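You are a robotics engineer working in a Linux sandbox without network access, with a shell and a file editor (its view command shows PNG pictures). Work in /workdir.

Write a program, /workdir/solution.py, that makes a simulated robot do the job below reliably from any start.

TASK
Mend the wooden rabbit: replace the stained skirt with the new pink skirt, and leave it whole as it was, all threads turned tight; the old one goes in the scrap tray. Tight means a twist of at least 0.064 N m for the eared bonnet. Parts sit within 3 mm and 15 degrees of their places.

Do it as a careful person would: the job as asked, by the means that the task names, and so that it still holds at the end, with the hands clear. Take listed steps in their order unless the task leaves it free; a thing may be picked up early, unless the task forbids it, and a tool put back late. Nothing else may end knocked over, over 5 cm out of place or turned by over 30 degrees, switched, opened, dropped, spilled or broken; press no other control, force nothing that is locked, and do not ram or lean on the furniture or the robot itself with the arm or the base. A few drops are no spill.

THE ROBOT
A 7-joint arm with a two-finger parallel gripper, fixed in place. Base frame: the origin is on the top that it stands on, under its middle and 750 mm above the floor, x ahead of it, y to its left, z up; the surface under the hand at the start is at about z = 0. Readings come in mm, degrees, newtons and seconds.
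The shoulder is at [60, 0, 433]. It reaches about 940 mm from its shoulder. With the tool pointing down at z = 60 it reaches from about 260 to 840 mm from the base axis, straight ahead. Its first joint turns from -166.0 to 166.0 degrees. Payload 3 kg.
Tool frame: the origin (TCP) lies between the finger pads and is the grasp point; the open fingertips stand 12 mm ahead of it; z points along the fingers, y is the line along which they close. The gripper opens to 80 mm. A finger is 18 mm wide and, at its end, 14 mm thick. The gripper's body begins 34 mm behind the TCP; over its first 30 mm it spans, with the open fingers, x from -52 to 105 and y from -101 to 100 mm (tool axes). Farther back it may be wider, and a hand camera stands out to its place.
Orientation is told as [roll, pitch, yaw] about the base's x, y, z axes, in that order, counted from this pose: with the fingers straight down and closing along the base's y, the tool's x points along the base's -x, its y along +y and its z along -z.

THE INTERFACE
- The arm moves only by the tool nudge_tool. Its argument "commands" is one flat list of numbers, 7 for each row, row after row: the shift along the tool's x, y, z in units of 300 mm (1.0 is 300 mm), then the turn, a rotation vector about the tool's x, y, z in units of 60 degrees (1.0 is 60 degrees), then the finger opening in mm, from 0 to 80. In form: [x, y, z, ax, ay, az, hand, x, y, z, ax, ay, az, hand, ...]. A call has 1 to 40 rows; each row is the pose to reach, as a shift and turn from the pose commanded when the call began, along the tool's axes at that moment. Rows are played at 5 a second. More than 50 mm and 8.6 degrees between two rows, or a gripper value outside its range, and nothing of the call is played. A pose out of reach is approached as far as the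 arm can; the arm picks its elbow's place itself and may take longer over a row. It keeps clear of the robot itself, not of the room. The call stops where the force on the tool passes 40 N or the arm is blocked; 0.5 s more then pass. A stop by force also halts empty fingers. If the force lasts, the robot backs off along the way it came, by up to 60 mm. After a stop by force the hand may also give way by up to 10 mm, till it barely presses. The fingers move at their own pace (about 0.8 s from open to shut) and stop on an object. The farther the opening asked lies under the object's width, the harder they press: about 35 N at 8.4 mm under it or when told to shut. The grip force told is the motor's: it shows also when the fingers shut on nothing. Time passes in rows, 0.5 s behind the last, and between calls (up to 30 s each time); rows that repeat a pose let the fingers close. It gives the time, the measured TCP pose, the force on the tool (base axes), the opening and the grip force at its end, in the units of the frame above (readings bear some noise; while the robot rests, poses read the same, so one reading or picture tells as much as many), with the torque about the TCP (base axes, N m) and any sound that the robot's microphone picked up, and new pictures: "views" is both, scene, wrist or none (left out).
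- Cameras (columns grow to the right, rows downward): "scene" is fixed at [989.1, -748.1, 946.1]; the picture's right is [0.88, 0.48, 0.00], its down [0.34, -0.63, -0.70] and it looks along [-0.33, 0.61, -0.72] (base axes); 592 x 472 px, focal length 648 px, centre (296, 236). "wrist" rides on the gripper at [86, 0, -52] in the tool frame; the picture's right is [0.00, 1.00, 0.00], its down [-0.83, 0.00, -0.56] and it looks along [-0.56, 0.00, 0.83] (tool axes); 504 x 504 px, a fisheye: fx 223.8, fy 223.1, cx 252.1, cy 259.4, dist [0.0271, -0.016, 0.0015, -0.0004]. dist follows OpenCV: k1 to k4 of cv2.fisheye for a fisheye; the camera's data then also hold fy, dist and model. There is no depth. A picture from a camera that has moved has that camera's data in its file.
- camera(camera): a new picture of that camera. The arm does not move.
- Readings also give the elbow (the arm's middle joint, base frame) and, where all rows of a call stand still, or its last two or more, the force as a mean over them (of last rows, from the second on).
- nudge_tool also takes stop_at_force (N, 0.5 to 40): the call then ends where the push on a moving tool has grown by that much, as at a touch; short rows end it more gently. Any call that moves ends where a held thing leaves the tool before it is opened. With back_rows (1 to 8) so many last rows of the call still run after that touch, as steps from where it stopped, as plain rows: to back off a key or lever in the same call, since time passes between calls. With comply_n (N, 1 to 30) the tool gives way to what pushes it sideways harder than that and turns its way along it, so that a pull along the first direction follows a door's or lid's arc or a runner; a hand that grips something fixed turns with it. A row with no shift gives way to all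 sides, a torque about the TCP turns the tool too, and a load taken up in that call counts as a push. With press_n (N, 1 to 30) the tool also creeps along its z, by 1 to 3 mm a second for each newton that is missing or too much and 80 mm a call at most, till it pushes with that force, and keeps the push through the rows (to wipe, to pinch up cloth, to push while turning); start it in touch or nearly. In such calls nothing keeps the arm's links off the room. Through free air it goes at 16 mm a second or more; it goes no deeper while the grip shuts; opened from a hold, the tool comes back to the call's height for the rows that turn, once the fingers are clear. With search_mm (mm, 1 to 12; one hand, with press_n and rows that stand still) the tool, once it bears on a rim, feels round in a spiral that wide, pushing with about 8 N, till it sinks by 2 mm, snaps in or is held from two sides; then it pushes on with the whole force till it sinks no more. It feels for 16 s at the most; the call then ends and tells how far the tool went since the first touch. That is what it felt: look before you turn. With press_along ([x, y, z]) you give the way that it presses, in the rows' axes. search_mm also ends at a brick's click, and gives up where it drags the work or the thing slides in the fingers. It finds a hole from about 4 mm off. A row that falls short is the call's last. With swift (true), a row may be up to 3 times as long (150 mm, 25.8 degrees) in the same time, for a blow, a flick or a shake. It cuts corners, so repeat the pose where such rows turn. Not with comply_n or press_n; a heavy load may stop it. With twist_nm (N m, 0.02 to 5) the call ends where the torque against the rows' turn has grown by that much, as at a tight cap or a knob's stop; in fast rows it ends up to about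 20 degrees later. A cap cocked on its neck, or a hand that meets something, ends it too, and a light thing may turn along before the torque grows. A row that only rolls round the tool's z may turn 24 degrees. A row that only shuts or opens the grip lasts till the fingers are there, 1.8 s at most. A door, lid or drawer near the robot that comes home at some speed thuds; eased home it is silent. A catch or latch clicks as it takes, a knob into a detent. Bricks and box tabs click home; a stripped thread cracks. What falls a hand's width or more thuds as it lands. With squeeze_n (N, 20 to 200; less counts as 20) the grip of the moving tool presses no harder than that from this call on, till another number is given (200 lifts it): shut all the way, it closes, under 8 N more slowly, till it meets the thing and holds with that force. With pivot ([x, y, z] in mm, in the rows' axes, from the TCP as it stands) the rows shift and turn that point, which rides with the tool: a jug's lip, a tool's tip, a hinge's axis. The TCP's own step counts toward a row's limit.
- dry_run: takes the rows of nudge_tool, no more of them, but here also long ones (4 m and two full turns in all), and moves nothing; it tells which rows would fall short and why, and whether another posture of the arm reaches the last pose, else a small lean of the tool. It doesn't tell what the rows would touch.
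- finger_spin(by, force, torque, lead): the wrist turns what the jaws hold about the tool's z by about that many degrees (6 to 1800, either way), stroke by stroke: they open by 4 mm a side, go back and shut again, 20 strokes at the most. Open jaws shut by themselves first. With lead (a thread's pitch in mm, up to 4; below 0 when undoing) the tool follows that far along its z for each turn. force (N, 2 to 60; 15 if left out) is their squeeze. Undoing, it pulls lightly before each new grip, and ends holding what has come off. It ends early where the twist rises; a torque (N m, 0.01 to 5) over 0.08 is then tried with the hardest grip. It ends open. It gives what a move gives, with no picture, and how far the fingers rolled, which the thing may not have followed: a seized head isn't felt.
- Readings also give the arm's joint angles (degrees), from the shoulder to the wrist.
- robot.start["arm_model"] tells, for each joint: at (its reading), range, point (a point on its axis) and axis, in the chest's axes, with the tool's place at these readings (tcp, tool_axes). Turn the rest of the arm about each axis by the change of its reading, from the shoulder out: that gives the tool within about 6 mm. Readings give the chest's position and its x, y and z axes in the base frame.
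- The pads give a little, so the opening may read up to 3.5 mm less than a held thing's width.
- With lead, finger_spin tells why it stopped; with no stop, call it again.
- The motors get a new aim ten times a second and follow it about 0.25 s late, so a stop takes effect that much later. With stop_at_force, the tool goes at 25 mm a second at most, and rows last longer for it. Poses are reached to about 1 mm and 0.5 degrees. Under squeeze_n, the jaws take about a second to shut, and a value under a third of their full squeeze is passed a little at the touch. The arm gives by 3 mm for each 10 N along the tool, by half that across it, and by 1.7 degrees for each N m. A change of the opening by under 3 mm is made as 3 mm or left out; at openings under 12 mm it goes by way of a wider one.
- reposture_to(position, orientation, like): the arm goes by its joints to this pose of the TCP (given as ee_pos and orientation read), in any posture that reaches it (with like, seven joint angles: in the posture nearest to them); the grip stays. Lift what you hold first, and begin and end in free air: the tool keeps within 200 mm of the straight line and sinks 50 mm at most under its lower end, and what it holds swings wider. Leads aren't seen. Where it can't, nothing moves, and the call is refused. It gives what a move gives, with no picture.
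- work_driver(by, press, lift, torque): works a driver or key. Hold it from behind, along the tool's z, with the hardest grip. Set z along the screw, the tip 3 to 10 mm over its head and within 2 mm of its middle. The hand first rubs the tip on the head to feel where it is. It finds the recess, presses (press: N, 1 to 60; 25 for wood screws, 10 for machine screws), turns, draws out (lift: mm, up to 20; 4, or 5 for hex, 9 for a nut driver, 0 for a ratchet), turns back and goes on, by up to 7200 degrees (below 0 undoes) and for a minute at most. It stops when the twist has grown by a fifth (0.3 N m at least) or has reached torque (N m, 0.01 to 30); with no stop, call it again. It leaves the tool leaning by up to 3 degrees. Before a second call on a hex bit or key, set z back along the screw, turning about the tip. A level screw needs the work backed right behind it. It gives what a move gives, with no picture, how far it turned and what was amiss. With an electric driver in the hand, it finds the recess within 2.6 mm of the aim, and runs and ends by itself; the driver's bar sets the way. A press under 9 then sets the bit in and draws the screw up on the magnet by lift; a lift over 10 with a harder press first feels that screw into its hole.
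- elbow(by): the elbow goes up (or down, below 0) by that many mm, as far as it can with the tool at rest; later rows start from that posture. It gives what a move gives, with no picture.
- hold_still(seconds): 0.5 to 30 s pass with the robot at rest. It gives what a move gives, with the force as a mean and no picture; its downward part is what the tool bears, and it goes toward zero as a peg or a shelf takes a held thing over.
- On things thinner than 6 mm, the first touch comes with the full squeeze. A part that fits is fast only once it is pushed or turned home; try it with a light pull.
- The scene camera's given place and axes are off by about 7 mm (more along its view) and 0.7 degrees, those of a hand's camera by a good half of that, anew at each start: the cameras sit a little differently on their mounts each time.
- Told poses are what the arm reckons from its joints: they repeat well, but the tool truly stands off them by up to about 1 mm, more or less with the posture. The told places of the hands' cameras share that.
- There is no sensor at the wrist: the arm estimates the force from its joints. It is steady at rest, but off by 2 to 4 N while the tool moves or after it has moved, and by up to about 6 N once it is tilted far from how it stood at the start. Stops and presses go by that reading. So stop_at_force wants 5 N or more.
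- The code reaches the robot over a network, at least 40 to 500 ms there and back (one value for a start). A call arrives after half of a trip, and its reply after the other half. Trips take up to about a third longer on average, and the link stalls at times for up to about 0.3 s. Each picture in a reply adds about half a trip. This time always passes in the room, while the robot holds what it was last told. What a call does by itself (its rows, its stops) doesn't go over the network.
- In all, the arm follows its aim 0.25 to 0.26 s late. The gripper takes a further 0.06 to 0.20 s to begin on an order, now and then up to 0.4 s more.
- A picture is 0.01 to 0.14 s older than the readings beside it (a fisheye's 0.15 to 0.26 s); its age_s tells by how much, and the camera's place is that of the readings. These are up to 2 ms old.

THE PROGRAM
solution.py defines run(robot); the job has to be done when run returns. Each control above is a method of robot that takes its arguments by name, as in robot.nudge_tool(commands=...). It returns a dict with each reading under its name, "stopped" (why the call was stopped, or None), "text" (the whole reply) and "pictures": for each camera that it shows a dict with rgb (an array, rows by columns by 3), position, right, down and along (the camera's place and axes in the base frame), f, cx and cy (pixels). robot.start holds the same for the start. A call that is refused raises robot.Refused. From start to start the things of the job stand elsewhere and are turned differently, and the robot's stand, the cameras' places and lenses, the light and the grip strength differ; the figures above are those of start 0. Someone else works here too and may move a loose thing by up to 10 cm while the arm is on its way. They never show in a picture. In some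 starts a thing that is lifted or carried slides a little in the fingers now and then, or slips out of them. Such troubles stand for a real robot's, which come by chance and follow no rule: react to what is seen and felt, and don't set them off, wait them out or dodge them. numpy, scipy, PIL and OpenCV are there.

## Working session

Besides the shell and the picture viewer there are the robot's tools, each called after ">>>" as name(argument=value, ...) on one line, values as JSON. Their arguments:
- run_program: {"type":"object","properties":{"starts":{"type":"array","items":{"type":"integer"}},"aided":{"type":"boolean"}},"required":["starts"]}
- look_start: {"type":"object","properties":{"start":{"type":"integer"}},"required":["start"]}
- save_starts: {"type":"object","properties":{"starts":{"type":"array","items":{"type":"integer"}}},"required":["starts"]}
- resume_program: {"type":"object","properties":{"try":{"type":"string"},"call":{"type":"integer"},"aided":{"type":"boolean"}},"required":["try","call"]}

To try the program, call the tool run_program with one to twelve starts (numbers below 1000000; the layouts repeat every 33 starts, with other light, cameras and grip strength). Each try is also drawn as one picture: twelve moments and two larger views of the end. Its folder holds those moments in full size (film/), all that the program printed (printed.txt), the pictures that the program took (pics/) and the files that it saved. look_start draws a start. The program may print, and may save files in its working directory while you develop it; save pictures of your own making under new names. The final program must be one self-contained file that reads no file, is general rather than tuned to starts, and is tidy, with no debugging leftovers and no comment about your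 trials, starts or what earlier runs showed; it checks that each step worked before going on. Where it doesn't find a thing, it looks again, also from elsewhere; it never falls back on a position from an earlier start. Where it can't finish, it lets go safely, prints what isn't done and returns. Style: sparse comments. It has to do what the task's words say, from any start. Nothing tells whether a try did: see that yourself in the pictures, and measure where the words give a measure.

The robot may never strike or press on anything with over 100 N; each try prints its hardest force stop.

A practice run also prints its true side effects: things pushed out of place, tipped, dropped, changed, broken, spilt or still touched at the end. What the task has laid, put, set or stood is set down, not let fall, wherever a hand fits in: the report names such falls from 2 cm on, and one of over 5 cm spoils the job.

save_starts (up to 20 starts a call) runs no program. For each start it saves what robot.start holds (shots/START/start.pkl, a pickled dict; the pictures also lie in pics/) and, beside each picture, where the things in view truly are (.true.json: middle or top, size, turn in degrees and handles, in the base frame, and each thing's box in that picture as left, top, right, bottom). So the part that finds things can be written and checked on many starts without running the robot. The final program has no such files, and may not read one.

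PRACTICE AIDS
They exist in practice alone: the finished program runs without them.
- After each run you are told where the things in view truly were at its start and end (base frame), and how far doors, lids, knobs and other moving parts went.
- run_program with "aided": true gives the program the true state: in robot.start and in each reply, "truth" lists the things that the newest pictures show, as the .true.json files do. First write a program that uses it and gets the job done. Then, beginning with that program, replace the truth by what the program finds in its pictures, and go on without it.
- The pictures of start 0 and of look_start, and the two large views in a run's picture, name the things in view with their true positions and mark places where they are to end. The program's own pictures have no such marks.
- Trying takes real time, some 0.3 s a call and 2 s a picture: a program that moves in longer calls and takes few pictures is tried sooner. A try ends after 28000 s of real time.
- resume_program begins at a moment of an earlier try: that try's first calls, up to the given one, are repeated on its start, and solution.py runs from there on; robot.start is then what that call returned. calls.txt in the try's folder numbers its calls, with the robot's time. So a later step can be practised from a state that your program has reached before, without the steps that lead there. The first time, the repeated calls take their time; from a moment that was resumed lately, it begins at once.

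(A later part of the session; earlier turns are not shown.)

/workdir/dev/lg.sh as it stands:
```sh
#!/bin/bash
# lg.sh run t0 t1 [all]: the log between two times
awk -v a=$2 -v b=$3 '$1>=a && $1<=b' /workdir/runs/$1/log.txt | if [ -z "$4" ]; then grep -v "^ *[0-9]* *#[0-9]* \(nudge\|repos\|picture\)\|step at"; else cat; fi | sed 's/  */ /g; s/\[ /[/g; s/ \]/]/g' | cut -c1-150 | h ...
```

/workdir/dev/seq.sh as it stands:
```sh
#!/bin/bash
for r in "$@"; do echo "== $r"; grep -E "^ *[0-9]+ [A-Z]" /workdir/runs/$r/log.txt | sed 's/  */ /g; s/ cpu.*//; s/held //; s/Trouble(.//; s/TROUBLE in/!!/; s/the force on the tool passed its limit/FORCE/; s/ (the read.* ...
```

>>> run_program(starts=[106,107,109,110,111,112,113,115,116,117], aided=true)

```text
start 106: the program ran to its end; ended at 1259 s after 590 calls; force stops 0; side effects: none; picture: runs/047_start106/film.png
truly, at the start (base frame, mm): rabbit stand middle [408.0, -72.0, 86.0], turned 8.0 degrees; pink skirt middle [395.0, 54.0, 25.0], turned -40.0 degrees; blue bodice middle [409.0, -76.0, 91.0], turned 8.0 degrees; ruff collar middle [408.0, -72.0, 115.0], turned 8.0 degrees; wooden rabbit head middle [409.0, -76.0, 140.0], turned 8.0 degrees; eared bonnet middle [408.0, -72.0, 194.0], turned 8.0 degrees; stained skirt middle [408.0, -72.0, 47.0], turned 8.0 degrees; scrap tray top [575.0, -10.0, 4.0], turned 0.0 degrees; scrap tray middle [575.0, -10.0, 11.0], turned 0.0 degrees; ball of yarn middle [451.0, 202.0, 49.0], turned -173.0 degrees; ball of yarn middle [517.0, 270.0, 104.0], turned -160.0 degrees; ball of yarn middle [603.0, 223.0, 55.0], turned 9.0 degrees; wicker basket middle [520.0, 260.0, 43.0], turned -172.0 degrees; ball of yarn middle [436.0, 313.0, 53.0],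 turned 20.0 degrees; ball of yarn middle [587.0, 330.0, 48.0], turned 176.0 degrees
truly, at the end (base frame, mm): rabbit stand middle [409.0, -71.0, 86.0], turned -1.0 degrees; pink skirt middle [409.0, -71.0, 47.0], turned 19.0 degrees; blue bodice middle [409.0, -75.0, 91.0], turned -2.0 degrees; ruff collar middle [409.0, -72.0, 115.0], turned -135.0 degrees; wooden rabbit head middle [409.0, -75.0, 140.0], turned -1.0 degrees; eared bonnet middle [409.0, -71.0, 194.0], turned -1.0 degrees; stained skirt middle [567.0, 5.0, 29.0], turned -151.0 degrees; scrap tray top [575.0, -10.0, 4.0], turned 0.0 degrees; scrap tray middle [575.0, -10.0, 11.0], turned 0.0 degrees; ball of yarn middle [451.0, 202.0, 49.0], turned -173.0 degrees; ball of yarn middle [517.0, 270.0, 104.0], turned -160.0 degrees; ball of yarn middle [603.0, 223.0, 55.0], turned 9.0 degrees; wicker basket middle [520.0, 260.0, 43.0], turned -172.0 degrees
truly, parts that move: doll ear turns from -60 (shut) to 60 (open) degrees: 0.1 at the start, 0.1 to 0.1 on the way, 0.1 at the end; doll ear turns from -60 (shut) to 60 (open) degrees: 0.1 at the start, 0.1 to 0.1 on the way, 0.1 at the end; far doll arm turns from -40 (shut) to 170 (open) degrees: 0 at the start, 0 to 0 on the way, 0 at the end; doll ear turns from -60 (shut) to 60 (open) degrees: 0.1 at the start, 0.1 to 0.1 on the way, 0.1 at the end
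Setback: something is in the hand's way.
Setback: the part slipped in the fingers.

start 107: the program ran to its end; ended at 1122 s after 617 calls; force stops 0; side effects: none; picture: runs/047_start107/film.png
truly, at the start (base frame, mm): rabbit stand middle [332.0, -31.0, 86.0], turned -16.0 degrees; pink skirt middle [261.0, 160.0, 25.0], turned 66.0 degrees; blue bodice middle [331.0, -34.0, 91.0], turned -16.0 degrees; ruff collar middle [332.0, -31.0, 115.0], turned -16.0 degrees; wooden rabbit head middle [331.0, -34.0, 140.0], turned -16.0 degrees; eared bonnet middle [332.0, -31.0, 194.0], turned -16.0 degrees; stained skirt middle [332.0, -31.0, 47.0], turned -16.0 degrees; scrap tray top [575.0, -10.0, 4.0], turned 0.0 degrees; doll ear middle [287.0, 381.0, 224.0], turned to 0.1 degrees (shut -60.0, open 60.0); ball of yarn middle [517.0, 270.0, 104.0], turned -160.0 degrees; ball of yarn middle [451.0, 202.0, 49.0], turned -173.0 degrees; doll ear middle [290.0, 454.0, 224.0], turned to 0.1 degrees (shut -60.0, open 60.0); ball of yarn middle [436.0, 313.0, 53.0], turned 20.0 degrees; ball of yarn middle [603.0, 223.0, 55.0], turned 9.0 degrees; wicker basket middle [520.0, 260.0, 43.0], turned -172.0 degrees; far doll arm middle [241.0, 353.0, 67.0], turned to 0.0 degrees (shut -40.0, open 170.0)
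truly, at the end (base frame, mm): rabbit stand middle [333.0, -32.0, 86.0], turned -26.0 degrees; pink skirt middle [332.0, -32.0, 47.0], turned -37.0 degrees; blue bodice middle [331.0, -36.0, 91.0], turned -25.0 degrees; ruff collar middle [333.0, -32.0, 115.0], turned -25.0 degrees; wooden rabbit head middle [331.0, -35.0, 140.0], turned -25.0 degrees; eared bonnet middle [333.0, -32.0, 194.0], turned -28.0 degrees; stained skirt middle [581.0, -29.0, 29.0], turned -74.0 degrees; scrap tray top [575.0, -10.0, 4.0], turned 0.0 degrees; scrap tray middle [575.0, -10.0, 11.0], turned 0.0 degrees
truly, parts that move: doll ear turns from -60 (shut) to 60 (open) degrees: 0.1 at the start, 0.1 to 0.1 on the way, 0.1 at the end; doll ear turns from -60 (shut) to 60 (open) degrees: 0.1 at the start, 0.1 to 0.1 on the way, 0.1 at the end; far doll arm turns from -40 (shut) to 170 (open) degrees: 0 at the start, 0 to 0 on the way, 0 at the end; doll ear turns from -60 (shut) to 60 (open) degrees: 0.1 at the start, 0.1 to 0.1 on the way, 0.1 at the end

start 109: the program ran to its end; ended at 1118 s after 595 calls; force stops 0; side effects: none; picture: runs/047_start109/film.png
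truly, at the start (base frame, mm): rabbit stand middle [342.0, -2.0, 86.0], turned -36.0 degrees; pink skirt middle [172.0, 69.0, 25.0], turned -104.0 degrees; blue bodice middle [340.0, -5.0, 91.0], turned -36.0 degrees; ruff collar middle [342.0, -2.0, 115.0], turned -36.0 degrees; wooden rabbit head middle [340.0, -5.0, 140.0], turned -36.0 degrees; eared bonnet middle [342.0, -2.0, 194.0], turned -36.0 degrees; stained skirt middle [342.0, -2.0, 47.0], turned -36.0 degrees; scrap tray top [525.0, -10.0, 4.0], turned 0.0 degrees; ball of yarn middle [467.0, 270.0, 104.0], turned -160.0 degrees; ball of yarn middle [553.0, 223.0, 55.0], turned 9.0 degrees; ball of yarn middle [401.0, 202.0, 49.0], turned -173.0 degrees; scrap tray middle [525.0, -10.0, 11.0], turned 0.0 degrees; wicker basket middle [470.0, 260.0, 43.0], turned -172.0 degrees
truly, at the end (base frame, mm): rabbit stand middle [346.0, -1.0, 86.0], turned -52.0 degrees; pink skirt middle [346.0, 0.0, 47.0], turned -148.0 degrees; blue bodice middle [344.0, -3.0, 91.0], turned -51.0 degrees; ruff collar middle [347.0, -1.0, 115.0], turned -50.0 degrees; wooden rabbit head middle [344.0, -3.0, 140.0], turned -53.0 degrees; eared bonnet middle [346.0, -1.0, 194.0], turned -52.0 degrees; stained skirt middle [530.0, -13.0, 29.0], turned -86.0 degrees; scrap tray top [525.0, -10.0, 4.0], turned 0.0 degrees; ball of yarn middle [467.0, 270.0, 104.0], turned -160.0 degrees; ball of yarn middle [401.0, 202.0, 49.0], turned -173.0 degrees; ball of yarn middle [553.0, 223.0, 55.0], turned 9.0 degrees; doll ear middle [237.0, 381.0, 224.0], turned to 0.1 degrees (shut -60.0, open 60.0); wicker basket middle [470.0, 260.0, 43.0], turned -172.0 degrees; ball of yarn middle [386.0, 313.0, 53.0], turned 20.0 degrees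; ball of yarn middle [537.0, 330.0, 48.0], turned 176.0 degrees; scrap tray middle [525.0, -10.0, 11.0], turned 0.0 degrees
truly, parts that move: doll ear turns from -60 (shut) to 60 (open) degrees: 0.1 at the start, 0.1 to 0.1 on the way, 0.1 at the end; doll ear turns from -60 (shut) to 60 (open) degrees: 0.1 at the start, 0.1 to 0.1 on the way, 0.1 at the end; doll ear turns from -60 (shut) to 60 (open) degrees: 0.1 at the start, 0.1 to 0.1 on the way, 0.1 at the end; far doll arm turns from -40 (shut) to 170 (open) degrees: 0 at the start, 0 to 0 on the way, 0 at the end
Setback: the part slipped in the fingers.
Setback: the stained skirt is not where it was.

start 110: the program ran to its end; ended at 1302 s after 630 calls; force stops 0; side effects: none; picture: runs/047_start110/film.png
truly, at the start (base frame, mm): rabbit stand middle [28.0, -265.0, 86.0], turned -68.0 degrees; pink skirt middle [-50.0, -462.0, 25.0], turned 9.0 degrees; blue bodice middle [24.0, -266.0, 91.0], turned -68.0 degrees; ruff collar middle [28.0, -265.0, 115.0], turned -68.0 degrees; wooden rabbit head middle [24.0, -266.0, 140.0], turned -68.0 degrees; eared bonnet middle [28.0, -265.0, 194.0], turned -68.0 degrees; stained skirt middle [28.0, -265.0, 47.0], turned -68.0 degrees; scrap tray top [-10.0, -575.0, 4.0], turned -90.0 degrees; scrap tray middle [-10.0, -575.0, 11.0], turned -90.0 degrees
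truly, at the end (base frame, mm): rabbit stand middle [27.0, -261.0, 86.0], turned -80.0 degrees; pink skirt middle [27.0, -260.0, 47.0], turned 129.0 degrees; blue bodice middle [23.0, -261.0, 91.0], turned -81.0 degrees; ruff collar middle [27.0, -260.0, 115.0], turned -86.0 degrees; wooden rabbit head middle [24.0, -261.0, 140.0], turned -79.0 degrees; eared bonnet middle [27.0, -261.0, 194.0], turned -80.0 degrees; stained skirt middle [-15.0, -561.0, 29.0], turned 169.0 degrees; scrap tray top [-10.0, -575.0, 4.0], turned -90.0 degrees; doll ear middle [381.0, -287.0, 224.0], turned to 0.1 degrees (shut -60.0, open 60.0); ball of yarn middle [202.0, -451.0, 49.0], turned 97.0 degrees; ball of yarn middle [271.0, -517.0, 104.0], turned 110.0 degrees; ball of yarn middle [313.0, -436.0, 53.0], turned -70.0 degrees; far doll arm middle [353.0, -241.0, 67.0], turned to 0.0 degrees (shut -40.0, open 170.0); wicker basket middle [260.0, -520.0, 43.0], turned 98.0 degrees; lace roll middle [315.0, -151.0, 18.0], turned 90.0 degrees; ball of yarn middle [223.0, -603.0, 55.0], turned -81.0 degrees
truly, parts that move: doll ear turns from -60 (shut) to 60 (open) degrees: 0.1 at the start, 0.1 to 0.1 on the way, 0.1 at the end; doll ear turns from -60 (shut) to 60 (open) degrees: 0.1 at the start, 0.1 to 0.1 on the way, 0.1 at the end; doll ear turns from -60 (shut) to 60 (open) degrees: 0.1 at the start, 0.1 to 0.1 on the way, 0.1 at the end; far doll arm turns from -40 (shut) to 170 (open) degrees: 0 at the start, 0 to 0 on the way, 0 at the end

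start 111: the program ran to its end; ended at 1233 s after 602 calls; force stops 0; side effects: none; picture: runs/047_start111/film.png
truly, at the start (base frame, mm): rabbit stand middle [716.0, -28.0, 86.0], turned 85.0 degrees; pink skirt middle [596.0, -4.0, 25.0], turned 35.0 degrees; blue bodice middle [720.0, -29.0, 91.0], turned 85.0 degrees; ruff collar middle [716.0, -28.0, 115.0], turned 85.0 degrees; wooden rabbit head middle [720.0, -29.0, 140.0], turned 85.0 degrees; eared bonnet middle [716.0, -28.0, 194.0], turned 85.0 degrees; stained skirt middle [716.0, -28.0, 47.0], turned 85.0 degrees; scrap tray top [660.0, 125.0, 4.0], turned 90.0 degrees; ball of yarn middle [427.0, 153.0, 55.0], turned 99.0 degrees; ball of yarn middle [379.0, 67.0, 104.0], turned -70.0 degrees; ball of yarn middle [320.0, 137.0, 48.0], turned -94.0 degrees; wicker basket middle [390.0, 70.0, 43.0], turned -82.0 degrees
truly, at the end (base frame, mm): rabbit stand middle [715.0, -28.0, 86.0], turned 76.0 degrees; pink skirt middle [716.0, -28.0, 47.0], turned -174.0 degrees; blue bodice middle [719.0, -29.0, 91.0], turned 76.0 degrees; ruff collar middle [716.0, -29.0, 115.0], turned 77.0 degrees; wooden rabbit head middle [719.0, -29.0, 140.0], turned 75.0 degrees; eared bonnet middle [715.0, -28.0, 194.0], turned 75.0 degrees; stained skirt middle [643.0, 113.0, 29.0], turned 29.0 degrees; scrap tray top [660.0, 125.0, 4.0], turned 90.0 degrees; ball of yarn middle [448.0, 1.0, 49.0], turned -83.0 degrees; doll ear middle [269.0, -163.0, 224.0], turned to 0.1 degrees (shut -60.0, open 60.0); ball of yarn middle [379.0, 67.0, 104.0], turned -70.0 degrees; scrap tray middle [660.0, 125.0, 11.0], turned 90.0 degrees; far doll arm middle [297.0, -209.0, 67.0], turned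 to 0.0 degrees (shut -40.0, open 170.0); ball of yarn middle [337.0, -14.0, 53.0], turned 110.0 degrees
truly, parts that move: doll ear turns from -60 (shut) to 60 (open) degrees: 0.1 at the start, 0.1 to 0.1 on the way, 0.1 at the end; far doll arm turns from -40 (shut) to 170 (open) degrees: 0 at the start, 0 to 0 on the way, 0 at the end; doll leg turns from -12 (shut) to 85 (open) degrees: -0.1 at the start, -0.1 to -0.1 on the way, -0.1 at the end
Setback: the head is not where it was.

start 112: the program ran to its end; ended at 1194 s after 575 calls; force stops 0; side effects: none; picture: runs/047_start112/film.png
truly, at the start (base frame, mm): rabbit stand middle [405.0, 10.0, 86.0], turned -39.0 degrees; pink skirt middle [216.0, -70.0, 25.0], turned 156.0 degrees; blue bodice middle [402.0, 7.0, 91.0], turned -39.0 degrees; ruff collar middle [405.0, 10.0, 115.0], turned -39.0 degrees; wooden rabbit head middle [402.0, 7.0, 140.0], turned -39.0 degrees; eared bonnet middle [405.0, 10.0, 194.0], turned -39.0 degrees; stained skirt middle [405.0, 10.0, 47.0], turned -39.0 degrees; scrap tray top [575.0, -10.0, 4.0], turned 0.0 degrees; scrap tray middle [575.0, -10.0, 11.0], turned 0.0 degrees; ball of yarn middle [451.0, 202.0, 49.0], turned -173.0 degrees
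truly, at the end (base frame, mm): rabbit stand middle [406.0, 11.0, 86.0], turned -49.0 degrees; pink skirt middle [407.0, 11.0, 47.0], turned 95.0 degrees; blue bodice middle [404.0, 8.0, 91.0], turned -49.0 degrees; ruff collar middle [407.0, 11.0, 115.0], turned -48.0 degrees; wooden rabbit head middle [404.0, 9.0, 140.0], turned -50.0 degrees; eared bonnet middle [406.0, 11.0, 194.0], turned -49.0 degrees; stained skirt middle [565.0, -24.0, 29.0], turned -116.0 degrees; scrap tray top [575.0, -10.0, 4.0], turned 0.0 degrees; scrap tray middle [575.0, -10.0, 11.0], turned 0.0 degrees; ball of yarn middle [451.0, 202.0, 49.0], turned -173.0 degrees; ball of yarn middle [517.0, 270.0, 104.0], turned -160.0 degrees
truly, parts that move: doll ear turns from -60 (shut) to 60 (open) degrees: 0.1 at the start, 0.1 to 0.1 on the way, 0.1 at the end; doll ear turns from -60 (shut) to 60 (open) degrees: 0.1 at the start, 0.1 to 0.1 on the way, 0.1 at the end; far doll arm turns from -40 (shut) to 170 (open) degrees: 0 at the start, 0 to 0 on the way, 0 at the end; doll ear turns from -60 (shut) to 60 (open) degrees: 0.1 at the start, 0.1 to 0.1 on the way, 0.1 at the end

start 113: the program ran to its end; ended at 1015 s after 538 calls; force stops 0; side effects: none; picture: runs/047_start113/film.png
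truly, at the start (base frame, mm): rabbit stand middle [701.0, -180.0, 86.0], turned 71.0 degrees; pink skirt middle [654.0, -34.0, 25.0], turned 14.0 degrees; blue bodice middle [705.0, -181.0, 91.0], turned 71.0 degrees; ruff collar middle [701.0, -180.0, 115.0], turned 71.0 degrees; wooden rabbit head middle [705.0, -181.0, 140.0], turned 71.0 degrees; eared bonnet middle [701.0, -180.0, 194.0], turned 71.0 degrees; stained skirt middle [701.0, -180.0, 47.0], turned 71.0 degrees; scrap tray top [660.0, 125.0, 4.0], turned 90.0 degrees; doll ear middle [269.0, -163.0, 224.0], turned to 0.1 degrees (shut -60.0, open 60.0); doll ear middle [195.0, -161.0, 224.0], turned to 0.1 degrees (shut -60.0, open 60.0); far doll arm middle [297.0, -209.0, 67.0], turned to 0.0 degrees (shut -40.0, open 170.0); felt rabbit doll middle [230.0, -211.0, 106.0], turned -90.0 degrees; ball of yarn middle [448.0, 1.0, 49.0], turned -83.0 degrees; ball of yarn middle [337.0, -14.0, 53.0], turned 110.0 degrees; lace roll middle [335.0, -299.0, 18.0], turned -90.0 degrees; grey ribbon roll middle [310.0, -285.0, 20.0], turned -90.0 degrees
truly, at the end (base frame, mm): rabbit stand middle [702.0, -181.0, 86.0], turned 63.0 degrees; pink skirt middle [702.0, -180.0, 47.0], turned -14.0 degrees; blue bodice middle [705.0, -182.0, 91.0], turned 63.0 degrees; ruff collar middle [703.0, -181.0, 115.0], turned 64.0 degrees; wooden rabbit head middle [706.0, -182.0, 140.0], turned 63.0 degrees; eared bonnet middle [702.0, -181.0, 194.0], turned 62.0 degrees; stained skirt middle [664.0, 122.0, 29.0], turned 152.0 degrees; scrap tray top [660.0, 125.0, 4.0], turned 90.0 degrees; doll ear middle [269.0, -163.0, 224.0], turned to 0.1 degrees (shut -60.0, open 60.0); pink ribbon roll middle [351.0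, -336.0, 19.0], turned -90.0 degrees; lace roll middle [335.0, -299.0, 18.0], turned -90.0 degrees; far doll arm middle [297.0, -209.0, 67.0], turned to 0.0 degrees (shut -40.0, open 170.0); framed magnet board middle [405.0, -570.0, 64.0], turned -90.0 degrees; grey ribbon roll middle [310.0, -285.0, 20.0], turned -90.0 degrees
truly, parts that move: doll ear turns from -60 (shut) to 60 (open) degrees: 0.1 at the start, 0.1 to 0.1 on the way, 0.1 at the end; doll ear turns from -60 (shut) to 60 (open) degrees: 0.1 at the start, 0.1 to 0.1 on the way, 0.1 at the end; far doll arm turns from -40 (shut) to 170 (open) degrees: 0 at the start, 0 to 0 on the way, 0 at the end; doll ear turns from -60 (shut) to 60 (open) degrees: 0.1 at the start, 0.1 to 0.1 on the way, 0.1 at the end; doll leg turns from -12 (shut) to 85 (open) degrees: -0.1 at the start, -0.1 to -0.1 on the way, -0.1 at the end

start 115: the program ran to its end; ended at 981 s after 546 calls; force stops 0; side effects: none; picture: runs/047_start115/film.png
truly, at the start (base frame, mm): rabbit stand middle [434.0, 36.0, 86.0], turned 9.0 degrees; pink skirt middle [305.0, 19.0, 25.0], turned 142.0 degrees; blue bodice middle [434.0, 32.0, 91.0], turned 9.0 degrees; ruff collar middle [434.0, 36.0, 115.0], turned 9.0 degrees; wooden rabbit head middle [434.0, 32.0, 140.0], turned 9.0 degrees; eared bonnet middle [434.0, 36.0, 194.0], turned 9.0 degrees; stained skirt middle [434.0, 36.0, 47.0], turned 9.0 degrees; scrap tray top [575.0, -10.0, 4.0], turned 0.0 degrees
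truly, at the end (base frame, mm): rabbit stand middle [433.0, 39.0, 86.0], turned 3.0 degrees; pink skirt middle [433.0, 38.0, 47.0], turned 107.0 degrees; blue bodice middle [433.0, 35.0, 91.0], turned 2.0 degrees; ruff collar middle [433.0, 38.0, 115.0], turned 0.0 degrees; wooden rabbit head middle [433.0, 35.0, 140.0], turned 2.0 degrees; eared bonnet middle [433.0, 39.0, 194.0], turned 2.0 degrees; stained skirt middle [585.0, -24.0, 29.0], turned 25.0 degrees; scrap tray top [575.0, -10.0, 4.0], turned 0.0 degrees; scrap tray middle [575.0, -10.0, 11.0], turned 0.0 degrees; ball of yarn middle [517.0, 271.0, 104.0], turned -160.0 degrees; ball of yarn middle [603.0, 223.0, 55.0], turned 9.0 degrees; ball of yarn middle [451.0, 202.0, 49.0], turned -173.0 degrees; wicker basket middle [520.0, 260.0, 43.0], turned -172.0 degrees; ball of yarn middle [436.0, 313.0, 53.0], turned 20.0 degrees; ball of yarn middle [587.0, 330.0, 48.0], turned 176.0 degrees
truly, parts that move: doll ear turns from -60 (shut) to 60 (open) degrees: 0.1 at the start, 0.1 to 0.1 on the way, 0.1 at the end; doll ear turns from -60 (shut) to 60 (open) degrees: 0.1 at the start, 0.1 to 0.1 on the way, 0.1 at the end; doll ear turns from -60 (shut) to 60 (open) degrees: 0.1 at the start, 0.1 to 0.1 on the way, 0.1 at the end; far doll arm turns from -40 (shut) to 170 (open) degrees: 0 at the start, 0 to 0 on the way, 0 at the end

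start 116: the program ran to its end; ended at 1220 s after 582 calls; force stops 0; side effects: none; picture: runs/047_start116/film.png
truly, at the start (base frame, mm): rabbit stand middle [657.0, -56.0, 86.0], turned 29.0 degrees; pink skirt middle [570.0, -184.0, 25.0], turned 13.0 degrees; blue bodice middle [659.0, -59.0, 91.0], turned 29.0 degrees; ruff collar middle [657.0, -56.0, 115.0], turned 29.0 degrees; wooden rabbit head middle [659.0, -59.0, 140.0], turned 29.0 degrees; eared bonnet middle [657.0, -56.0, 194.0], turned 29.0 degrees; stained skirt middle [657.0, -56.0, 47.0], turned 29.0 degrees; scrap tray top [660.0, 125.0, 4.0], turned 90.0 degrees; ball of yarn middle [379.0, 67.0, 104.0], turned -70.0 degrees; ball of yarn middle [427.0, 153.0, 55.0], turned 99.0 degrees; ball of yarn middle [320.0, 137.0, 48.0], turned -94.0 degrees; wicker basket middle [390.0, 70.0, 43.0], turned -82.0 degrees; ball of yarn middle [448.0, 1.0, 49.0], turned -83.0 degrees; ball of yarn middle [337.0, -14.0, 53.0], turned 110.0 degrees
truly, at the end (base frame, mm): rabbit stand middle [656.0, -55.0, 86.0], turned 18.0 degrees; pink skirt middle [657.0, -55.0, 47.0], turned -57.0 degrees; blue bodice middle [657.0, -59.0, 91.0], turned 17.0 degrees; ruff collar middle [655.0, -55.0, 115.0], turned -23.0 degrees; wooden rabbit head middle [657.0, -58.0, 140.0], turned 18.0 degrees; eared bonnet middle [656.0, -55.0, 194.0], turned 18.0 degrees; stained skirt middle [645.0, 136.0, 29.0], turned 73.0 degrees; scrap tray top [660.0, 125.0, 4.0], turned 90.0 degrees; ball of yarn middle [379.0, 67.0, 104.0], turned -70.0 degrees; ball of yarn middle [448.0, 1.0, 49.0], turned -83.0 degrees; ball of yarn middle [427.0, 153.0, 55.0], turned 99.0 degrees; scrap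 tray middle [660.0, 125.0, 11.0], turned 90.0 degrees; wicker basket middle [390.0, 70.0, 43.0], turned -82.0 degrees; ball of yarn middle [337.0, -14.0, 53.0], turned 110.0 degrees; ball of yarn middle [320.0, 137.0, 48.0], turned -94.0 degrees; doll ear middle [269.0, -163.0, 224.0], turned to 0.1 degrees (shut -60.0, open 60.0)
truly, parts that move: doll ear turns from -60 (shut) to 60 (open) degrees: 0.1 at the start, 0.1 to 0.1 on the way, 0.1 at the end; doll ear turns from -60 (shut) to 60 (open) degrees: 0.1 at the start, 0.1 to 0.1 on the way, 0.1 at the end; doll ear turns from -60 (shut) to 60 (open) degrees: 0.1 at the start, 0.1 to 0.1 on the way, 0.1 at the end; far doll arm turns from -40 (shut) to 170 (open) degrees: 0 at the start, 0 to 0 on the way, 0 at the end; doll leg turns from -12 (shut) to 85 (open) degrees: -0.1 at the start, -0.1 to -0.1 on the way, -0.1 at the end
Setback: the fingers missed the collar.

start 117: the program ran to its end; ended at 1116 s after 545 calls; force stops 0; side effects: none; picture: runs/047_start117/film.png
truly, at the start (base frame, mm): rabbit stand middle [401.0, 31.0, 86.0], turned 14.0 degrees; pink skirt middle [284.0, 27.0, 25.0], turned -55.0 degrees; blue bodice middle [402.0, 27.0, 91.0], turned 14.0 degrees; ruff collar middle [401.0, 31.0, 115.0], turned 14.0 degrees; wooden rabbit head middle [402.0, 27.0, 140.0], turned 14.0 degrees; eared bonnet middle [401.0, 31.0, 194.0], turned 14.0 degrees; stained skirt middle [401.0, 31.0, 47.0], turned 14.0 degrees; scrap tray top [575.0, -10.0, 4.0], turned 0.0 degrees; scrap tray middle [575.0, -10.0, 11.0], turned 0.0 degrees; ball of yarn middle [517.0, 270.0, 104.0], turned -160.0 degrees; ball of yarn middle [451.0, 202.0, 49.0], turned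 -173.0 degrees; ball of yarn middle [603.0, 223.0, 55.0], turned 9.0 degrees; wicker basket middle [520.0, 260.0, 43.0], turned -172.0 degrees
truly, at the end (base frame, mm): rabbit stand middle [402.0, 30.0, 86.0], turned 3.0 degrees; pink skirt middle [402.0, 31.0, 47.0], turned -61.0 degrees; blue bodice middle [401.0, 27.0, 91.0], turned 3.0 degrees; ruff collar middle [401.0, 31.0, 115.0], turned 1.0 degrees; wooden rabbit head middle [401.0, 27.0, 140.0], turned 3.0 degrees; eared bonnet middle [402.0, 30.0, 194.0], turned 3.0 degrees; stained skirt middle [575.0, -14.0, 29.0], turned -25.0 degrees; scrap tray top [575.0, -10.0, 4.0], turned 0.0 degrees; doll ear middle [287.0, 381.0, 224.0], turned to 0.1 degrees (shut -60.0, open 60.0); ball of yarn middle [517.0, 270.0, 104.0], turned -160.0 degrees; ball of yarn middle [451.0, 202.0, 49.0], turned -173.0 degrees; ball of yarn middle [436.0, 313.0, 53.0], turned 20.0 degrees; doll ear middle [290.0, 454.0, 224.0], turned to 0.1 degrees (shut -60.0, open 60.0); wicker basket middle [520.0, 260.0, 43.0], turned -172.0 degrees; ball of yarn middle [603.0, 223.0, 55.0], turned 9.0 degrees; far doll arm middle [241.0, 353.0, 67.0], turned to 0.0 degrees (shut -40.0, open 170.0)
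truly, parts that move: doll ear turns from -60 (shut) to 60 (open) degrees: 0.1 at the start, 0.1 to 0.1 on the way, 0.1 at the end; doll ear turns from -60 (shut) to 60 (open) degrees: 0.1 at the start, 0.1 to 0.1 on the way, 0.1 at the end; doll ear turns from -60 (shut) to 60 (open) degrees: 0.1 at the start, 0.1 to 0.1 on the way, 0.1 at the end; far doll arm turns from -40 (shut) to 170 (open) degrees: 0 at the start, 0 to 0 on the way, 0 at the end
```

```bash
cd /workdir; for r in 106 109 116; do grep -h -B3 "TROUBLE" runs/047_start$r/log.txt | sed 's/  */ /g' | cut -c1-135 | grep -v "step at"; done; N=700 dev/seq.sh 047_start110 047_start106
```

```text
 334 #146 nudge 1 [293.4, 123.5, 149.6] F [1.2, -0.3, 0.2] Tz 0.01 w 43.4 [ 41 19 -20 148 -156 -16 -182] 
 340 #147 nudge 24 f7 [293.8, 123.1, 33.9] F [1.3, -0.8, 0.6] Tz 0.02 w 42.6 [ 17 39 0 142 -148 0 -194] stopped in row 24: FSTOP
 342 #148 nudge 1 f7 [293.7, 123.3, 33.9] F [1.2, -0.3, 0.2] Tz 0.02 w 42.6 [ 17 39 0 142 -148 0 -194] stopped in row 1: FSTOP
 342 TROUBLE in park Trouble("something is in the hand's way")
--
 445 #190 nudge 17 [342.3, 22.0, 172.6] F [-0.4, -0.1, 1.2] Tz 0.02 w 43.2 [ 4 11 7 151 -17 57 -10] 
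 446 #191 repos 0 [341.8, 22.2, 172.5] F [-0.8, -0.7, 1.3] Tz 0.1 w 43.2 [ -8 11 18 151 -20 57 -8] 
 450 #192 nudge 16 [257.5, 42.1, 152.3] F [0.6, 0.7, 1.3] Tz 0.24 w 30.4 [ -8 8 19 164 -5 48 2] stopped in row 14: the held thing left 
 450 TROUBLE in park Slip('the part slipped in the fingers')
 258 #127 nudge 16 f7 [342.4, -2.3, 141.8] F [1.8, -1.1, -0.3] Tz -0.3 w 70.0 [ 25 12 -18 158 -20 38 -14] 
 260 #128 nudge 1 [342.6, -2.5, 141.6] F [2.4, -0.2, 0.3] Tz -0.25 w 43.2 [ 25 12 -18 158 -20 38 -14] 
 262 #129 nudge 16 f7 [342.0, -2.8, 173.2] F [2.0, -0.8, -1.1] Tz -0.31 w 33.3 [ 25 5 -18 160 -21 43 -14] stopped in row 7: the held th
 262 TROUBLE in take_off Slip('the part slipped in the fingers')
--
 546 #277 nudge 11 f7 [526.7, -12.2, 79.9] F [0.9, -1.0, -0.4] Tz -0.19 w 62.6 [ -6 39 -3 120 34 52 18] 
 547 #278 nudge 3 [525.6, -12.1, 149.3] F [0.3, -1.8, -1.2] Tz -0.25 w 62.6 [ -5 29 -4 124 31 58 21] 
 548 #280 picture 46
 548 TROUBLE in scrap Trouble('the stained skirt is not where it was')
 732 #343 nudge 11 f7 [720.5, -250.3, 18.3] F [1.2, -0.4, -2.4] Tz -0.04 w 65.9 [ -17 65 -5 84 -115 19 -39] 
 733 #344 nudge 2 f5 [720.6, -250.3, 15.4] F [1.2, 0.0, -1.4] Tz 0.04 w 65.9 [ -17 65 -5 83 -116 19 -38] 
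 736 #345 nudge 1 [720.5, -250.3, 15.1] F [1.2, -0.1, -1.2] Tz 0.04 w 0.0 [ -17 65 -5 83 -116 19 -38] 
 736 TROUBLE in fetch Trouble('the fingers missed the collar')
== 047_start110
 0 SURVEY; 66 TAKE_OFF bonnet; 177 PARK bonnet; 228 INSPECT; 252 TAKE_OFF head; 286 PARK head; 337 TAKE_OFF collar; 372 PARK collar; 415 TAKE_OFF bodice; 445 PARK bodice; 479 TAKE_OFF old; 515 SCRAP old; 564 FETCH pink; 591 PUT_ON pink; 653 FETCH bodice; 679 PUT_ON bodice; 726 FETCH collar; 753 PUT_ON collar; 802 FETCH head; 832 PARK head; 887 FIND head; 928 FETCH head; 955 PUT_ON head; 1027 INSPECT; 1057 FETCH bonnet; 1088 PUT_ON bonnet; 1205 INSPECT; 1230 TIGHTEN; 1277 INSPECT; 1301 END;

== 047_start106
 0 SURVEY; 73 TAKE_OFF bonnet; 182 PARK bonnet; 219 INSPECT; 246 TAKE_OFF head; 280 PARK head; 342 !! park something is in the hand's way"); 352 PARK head; 407 TAKE_OFF collar; 437 PARK collar; 450 !! park Slip('the part slipped in the finge; 457 FIND collar; 494 TAKE_OFF bodice; 528 PARK bodice; 572 TAKE_OFF old; 609 SCRAP old; 664 FETCH pink; 700 PUT_ON pink; 779 FETCH bodice; 807 PUT_ON bodice; 862 FETCH collar; 890 PUT_ON collar; 939 FETCH head; 968 PUT_ON head; 1018 INSPECT; 1038 FETCH bonnet; 1069 PUT_ON bonnet; 1184 INSPECT; 1203 TIGHTEN; 1239 INSPECT; 1258 END;
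```

```bash
cd /workdir; N=12 dev/lg.sh 047_start106 280 410 | cut -c1-120; echo; N=12 dev/lg.sh 047_start116 715 790 | cut -c1-120; echo; N=12 dev/lg.sh 047_start110 802 890 | cut -c1-120; echo; for r in runs/042_* runs/047_*; do grep -h "check_grip" $r/log.txt | awk '{print}' | grep -o "tilt [0-9]*/[0-9]*" | cut -d/ -f2 | awk -v r=${r:5:3} '{n++; if($1>8)k++} END{printf "%s:%d/%d ",r,k,n}'; done
```

```text
 280 PARK held head cpu 41
 281 check_grip 1.29 4s head at [416 -11 196] err [0.4 0.7 0.7] f -81 df 0 tilt 1/0
 328 went way 0 of 261 cost 7.1 heading 180 dip 89 dq [-5 0 7 -1 -7 0 8]
 329 check_grip 1.12 4s head at [294 124 129] err [1.8 0.2 -0.2] f -164 df -1 tilt 0/1
 342 TROUBLE in park Trouble("something is in the hand's way")
 342 RECOVER held head cpu 52
 352 PARK held head cpu 52
 353 check_grip 1.23 4s head at [293 123 183] err [0. 0.8 1.2] f -168 df -0 tilt 1/0
 388 went way 0 of 456 cost 9.3 heading -60 dip 89 dq [1 0 -1 0 1 0 -1]
 390 check_grip 1.38 0s head at [475 44 115] err [1.4 -1.1 1.] f -48 df -0 tilt 1/0
 407 locate 1.58 0s head at [473 45 0] err [0.6 0.1 0.] f -48 df -0 tilt 0/0
 407 TAKE_OFF collar cpu 60

 718 went way 0 of 71 cost 2.2 heading -49 dip 45 dq [1 0 -1 0 0 0 0]
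 720 locate 1.76 0s collar at [721 -250 0] err [-1. 0.6 0.] f -33 df 2 tilt 0/0
 728 locate 1.56 0s collar at [721 -250 0] err [-1.1 0.6 0.] f -33 df 2 tilt 0/0
 736 TROUBLE in fetch Trouble('the fingers missed the collar')
 736 RECOVER cpu 63
 749 FIND collar cpu 63
 751 went way 7 of 418 cost -3.9 heading -60 dip 55 dq [-1 0 1 0 0 0 0]
 758 went way 300 of 418 cost -5.7 heading 120 dip 60 dq [0 0 0 1 0 -1 0]
 762 went way 309 of 418 cost -4.8 heading 60 dip 90 dq [-1 0 1 0 -1 0 0]
 763 locate 1.37 0s stand at [656 -55 0] err [-1. 0.6 0.] f -61 df -1 tilt 0/0
 763 seated 0.00 0s collar at [656 -56 107] err [-51.1 109.2 107.1] f -34 df 33 tilt 0/0
 766 went way 21 of 499 cost -3.8 heading 90 dip 90 dq [0 0 0 0 0 0 0]

 802 FETCH head cpu 72
 808 went way 0 of 6 cost 6.5 heading -80 dip 78 dq [1 0 -1 0 -1 0 1]
 811 locate 1.44 0s head at [205 -307 0] err [-0.4 0.7 0.] f -80 df -0 tilt 0/0
 818 locate 1.19 0s head at [205 -307 0] err [-0.5 0.8 0.] f -80 df -0 tilt 0/0
 832 PARK held head cpu 73
 834 check_grip 1.38 0s head at [205 -307 128] err [-0.5 0.7 -0.7] f -80 df -0 tilt 0/0
 865 went way 0 of 751 cost 9.2 heading 130 dip 79 dq [2 0 -2 0 1 0 -1]
 866 check_grip 1.25 4s head at [-44 -427 127] err [1. 0.4 -0.7] f -230 df -1 tilt 1/1
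 887 FIND head cpu 79
 889 went way 209 of 597 cost -3.9 heading 150 dip 60 dq [6 0 -6 0 -1 0 1]

042:0/7 042:2/29 042:0/24 042:0/24 042:1/26 042:0/24 042:0/24 042:0/9 042:0/28 042:0/24 047:0/25 047:0/26 047:0/24 047:0/26 047:0/26 047:0/24 047:0/24 047:0/24 047:0/24 047:0/24 
```

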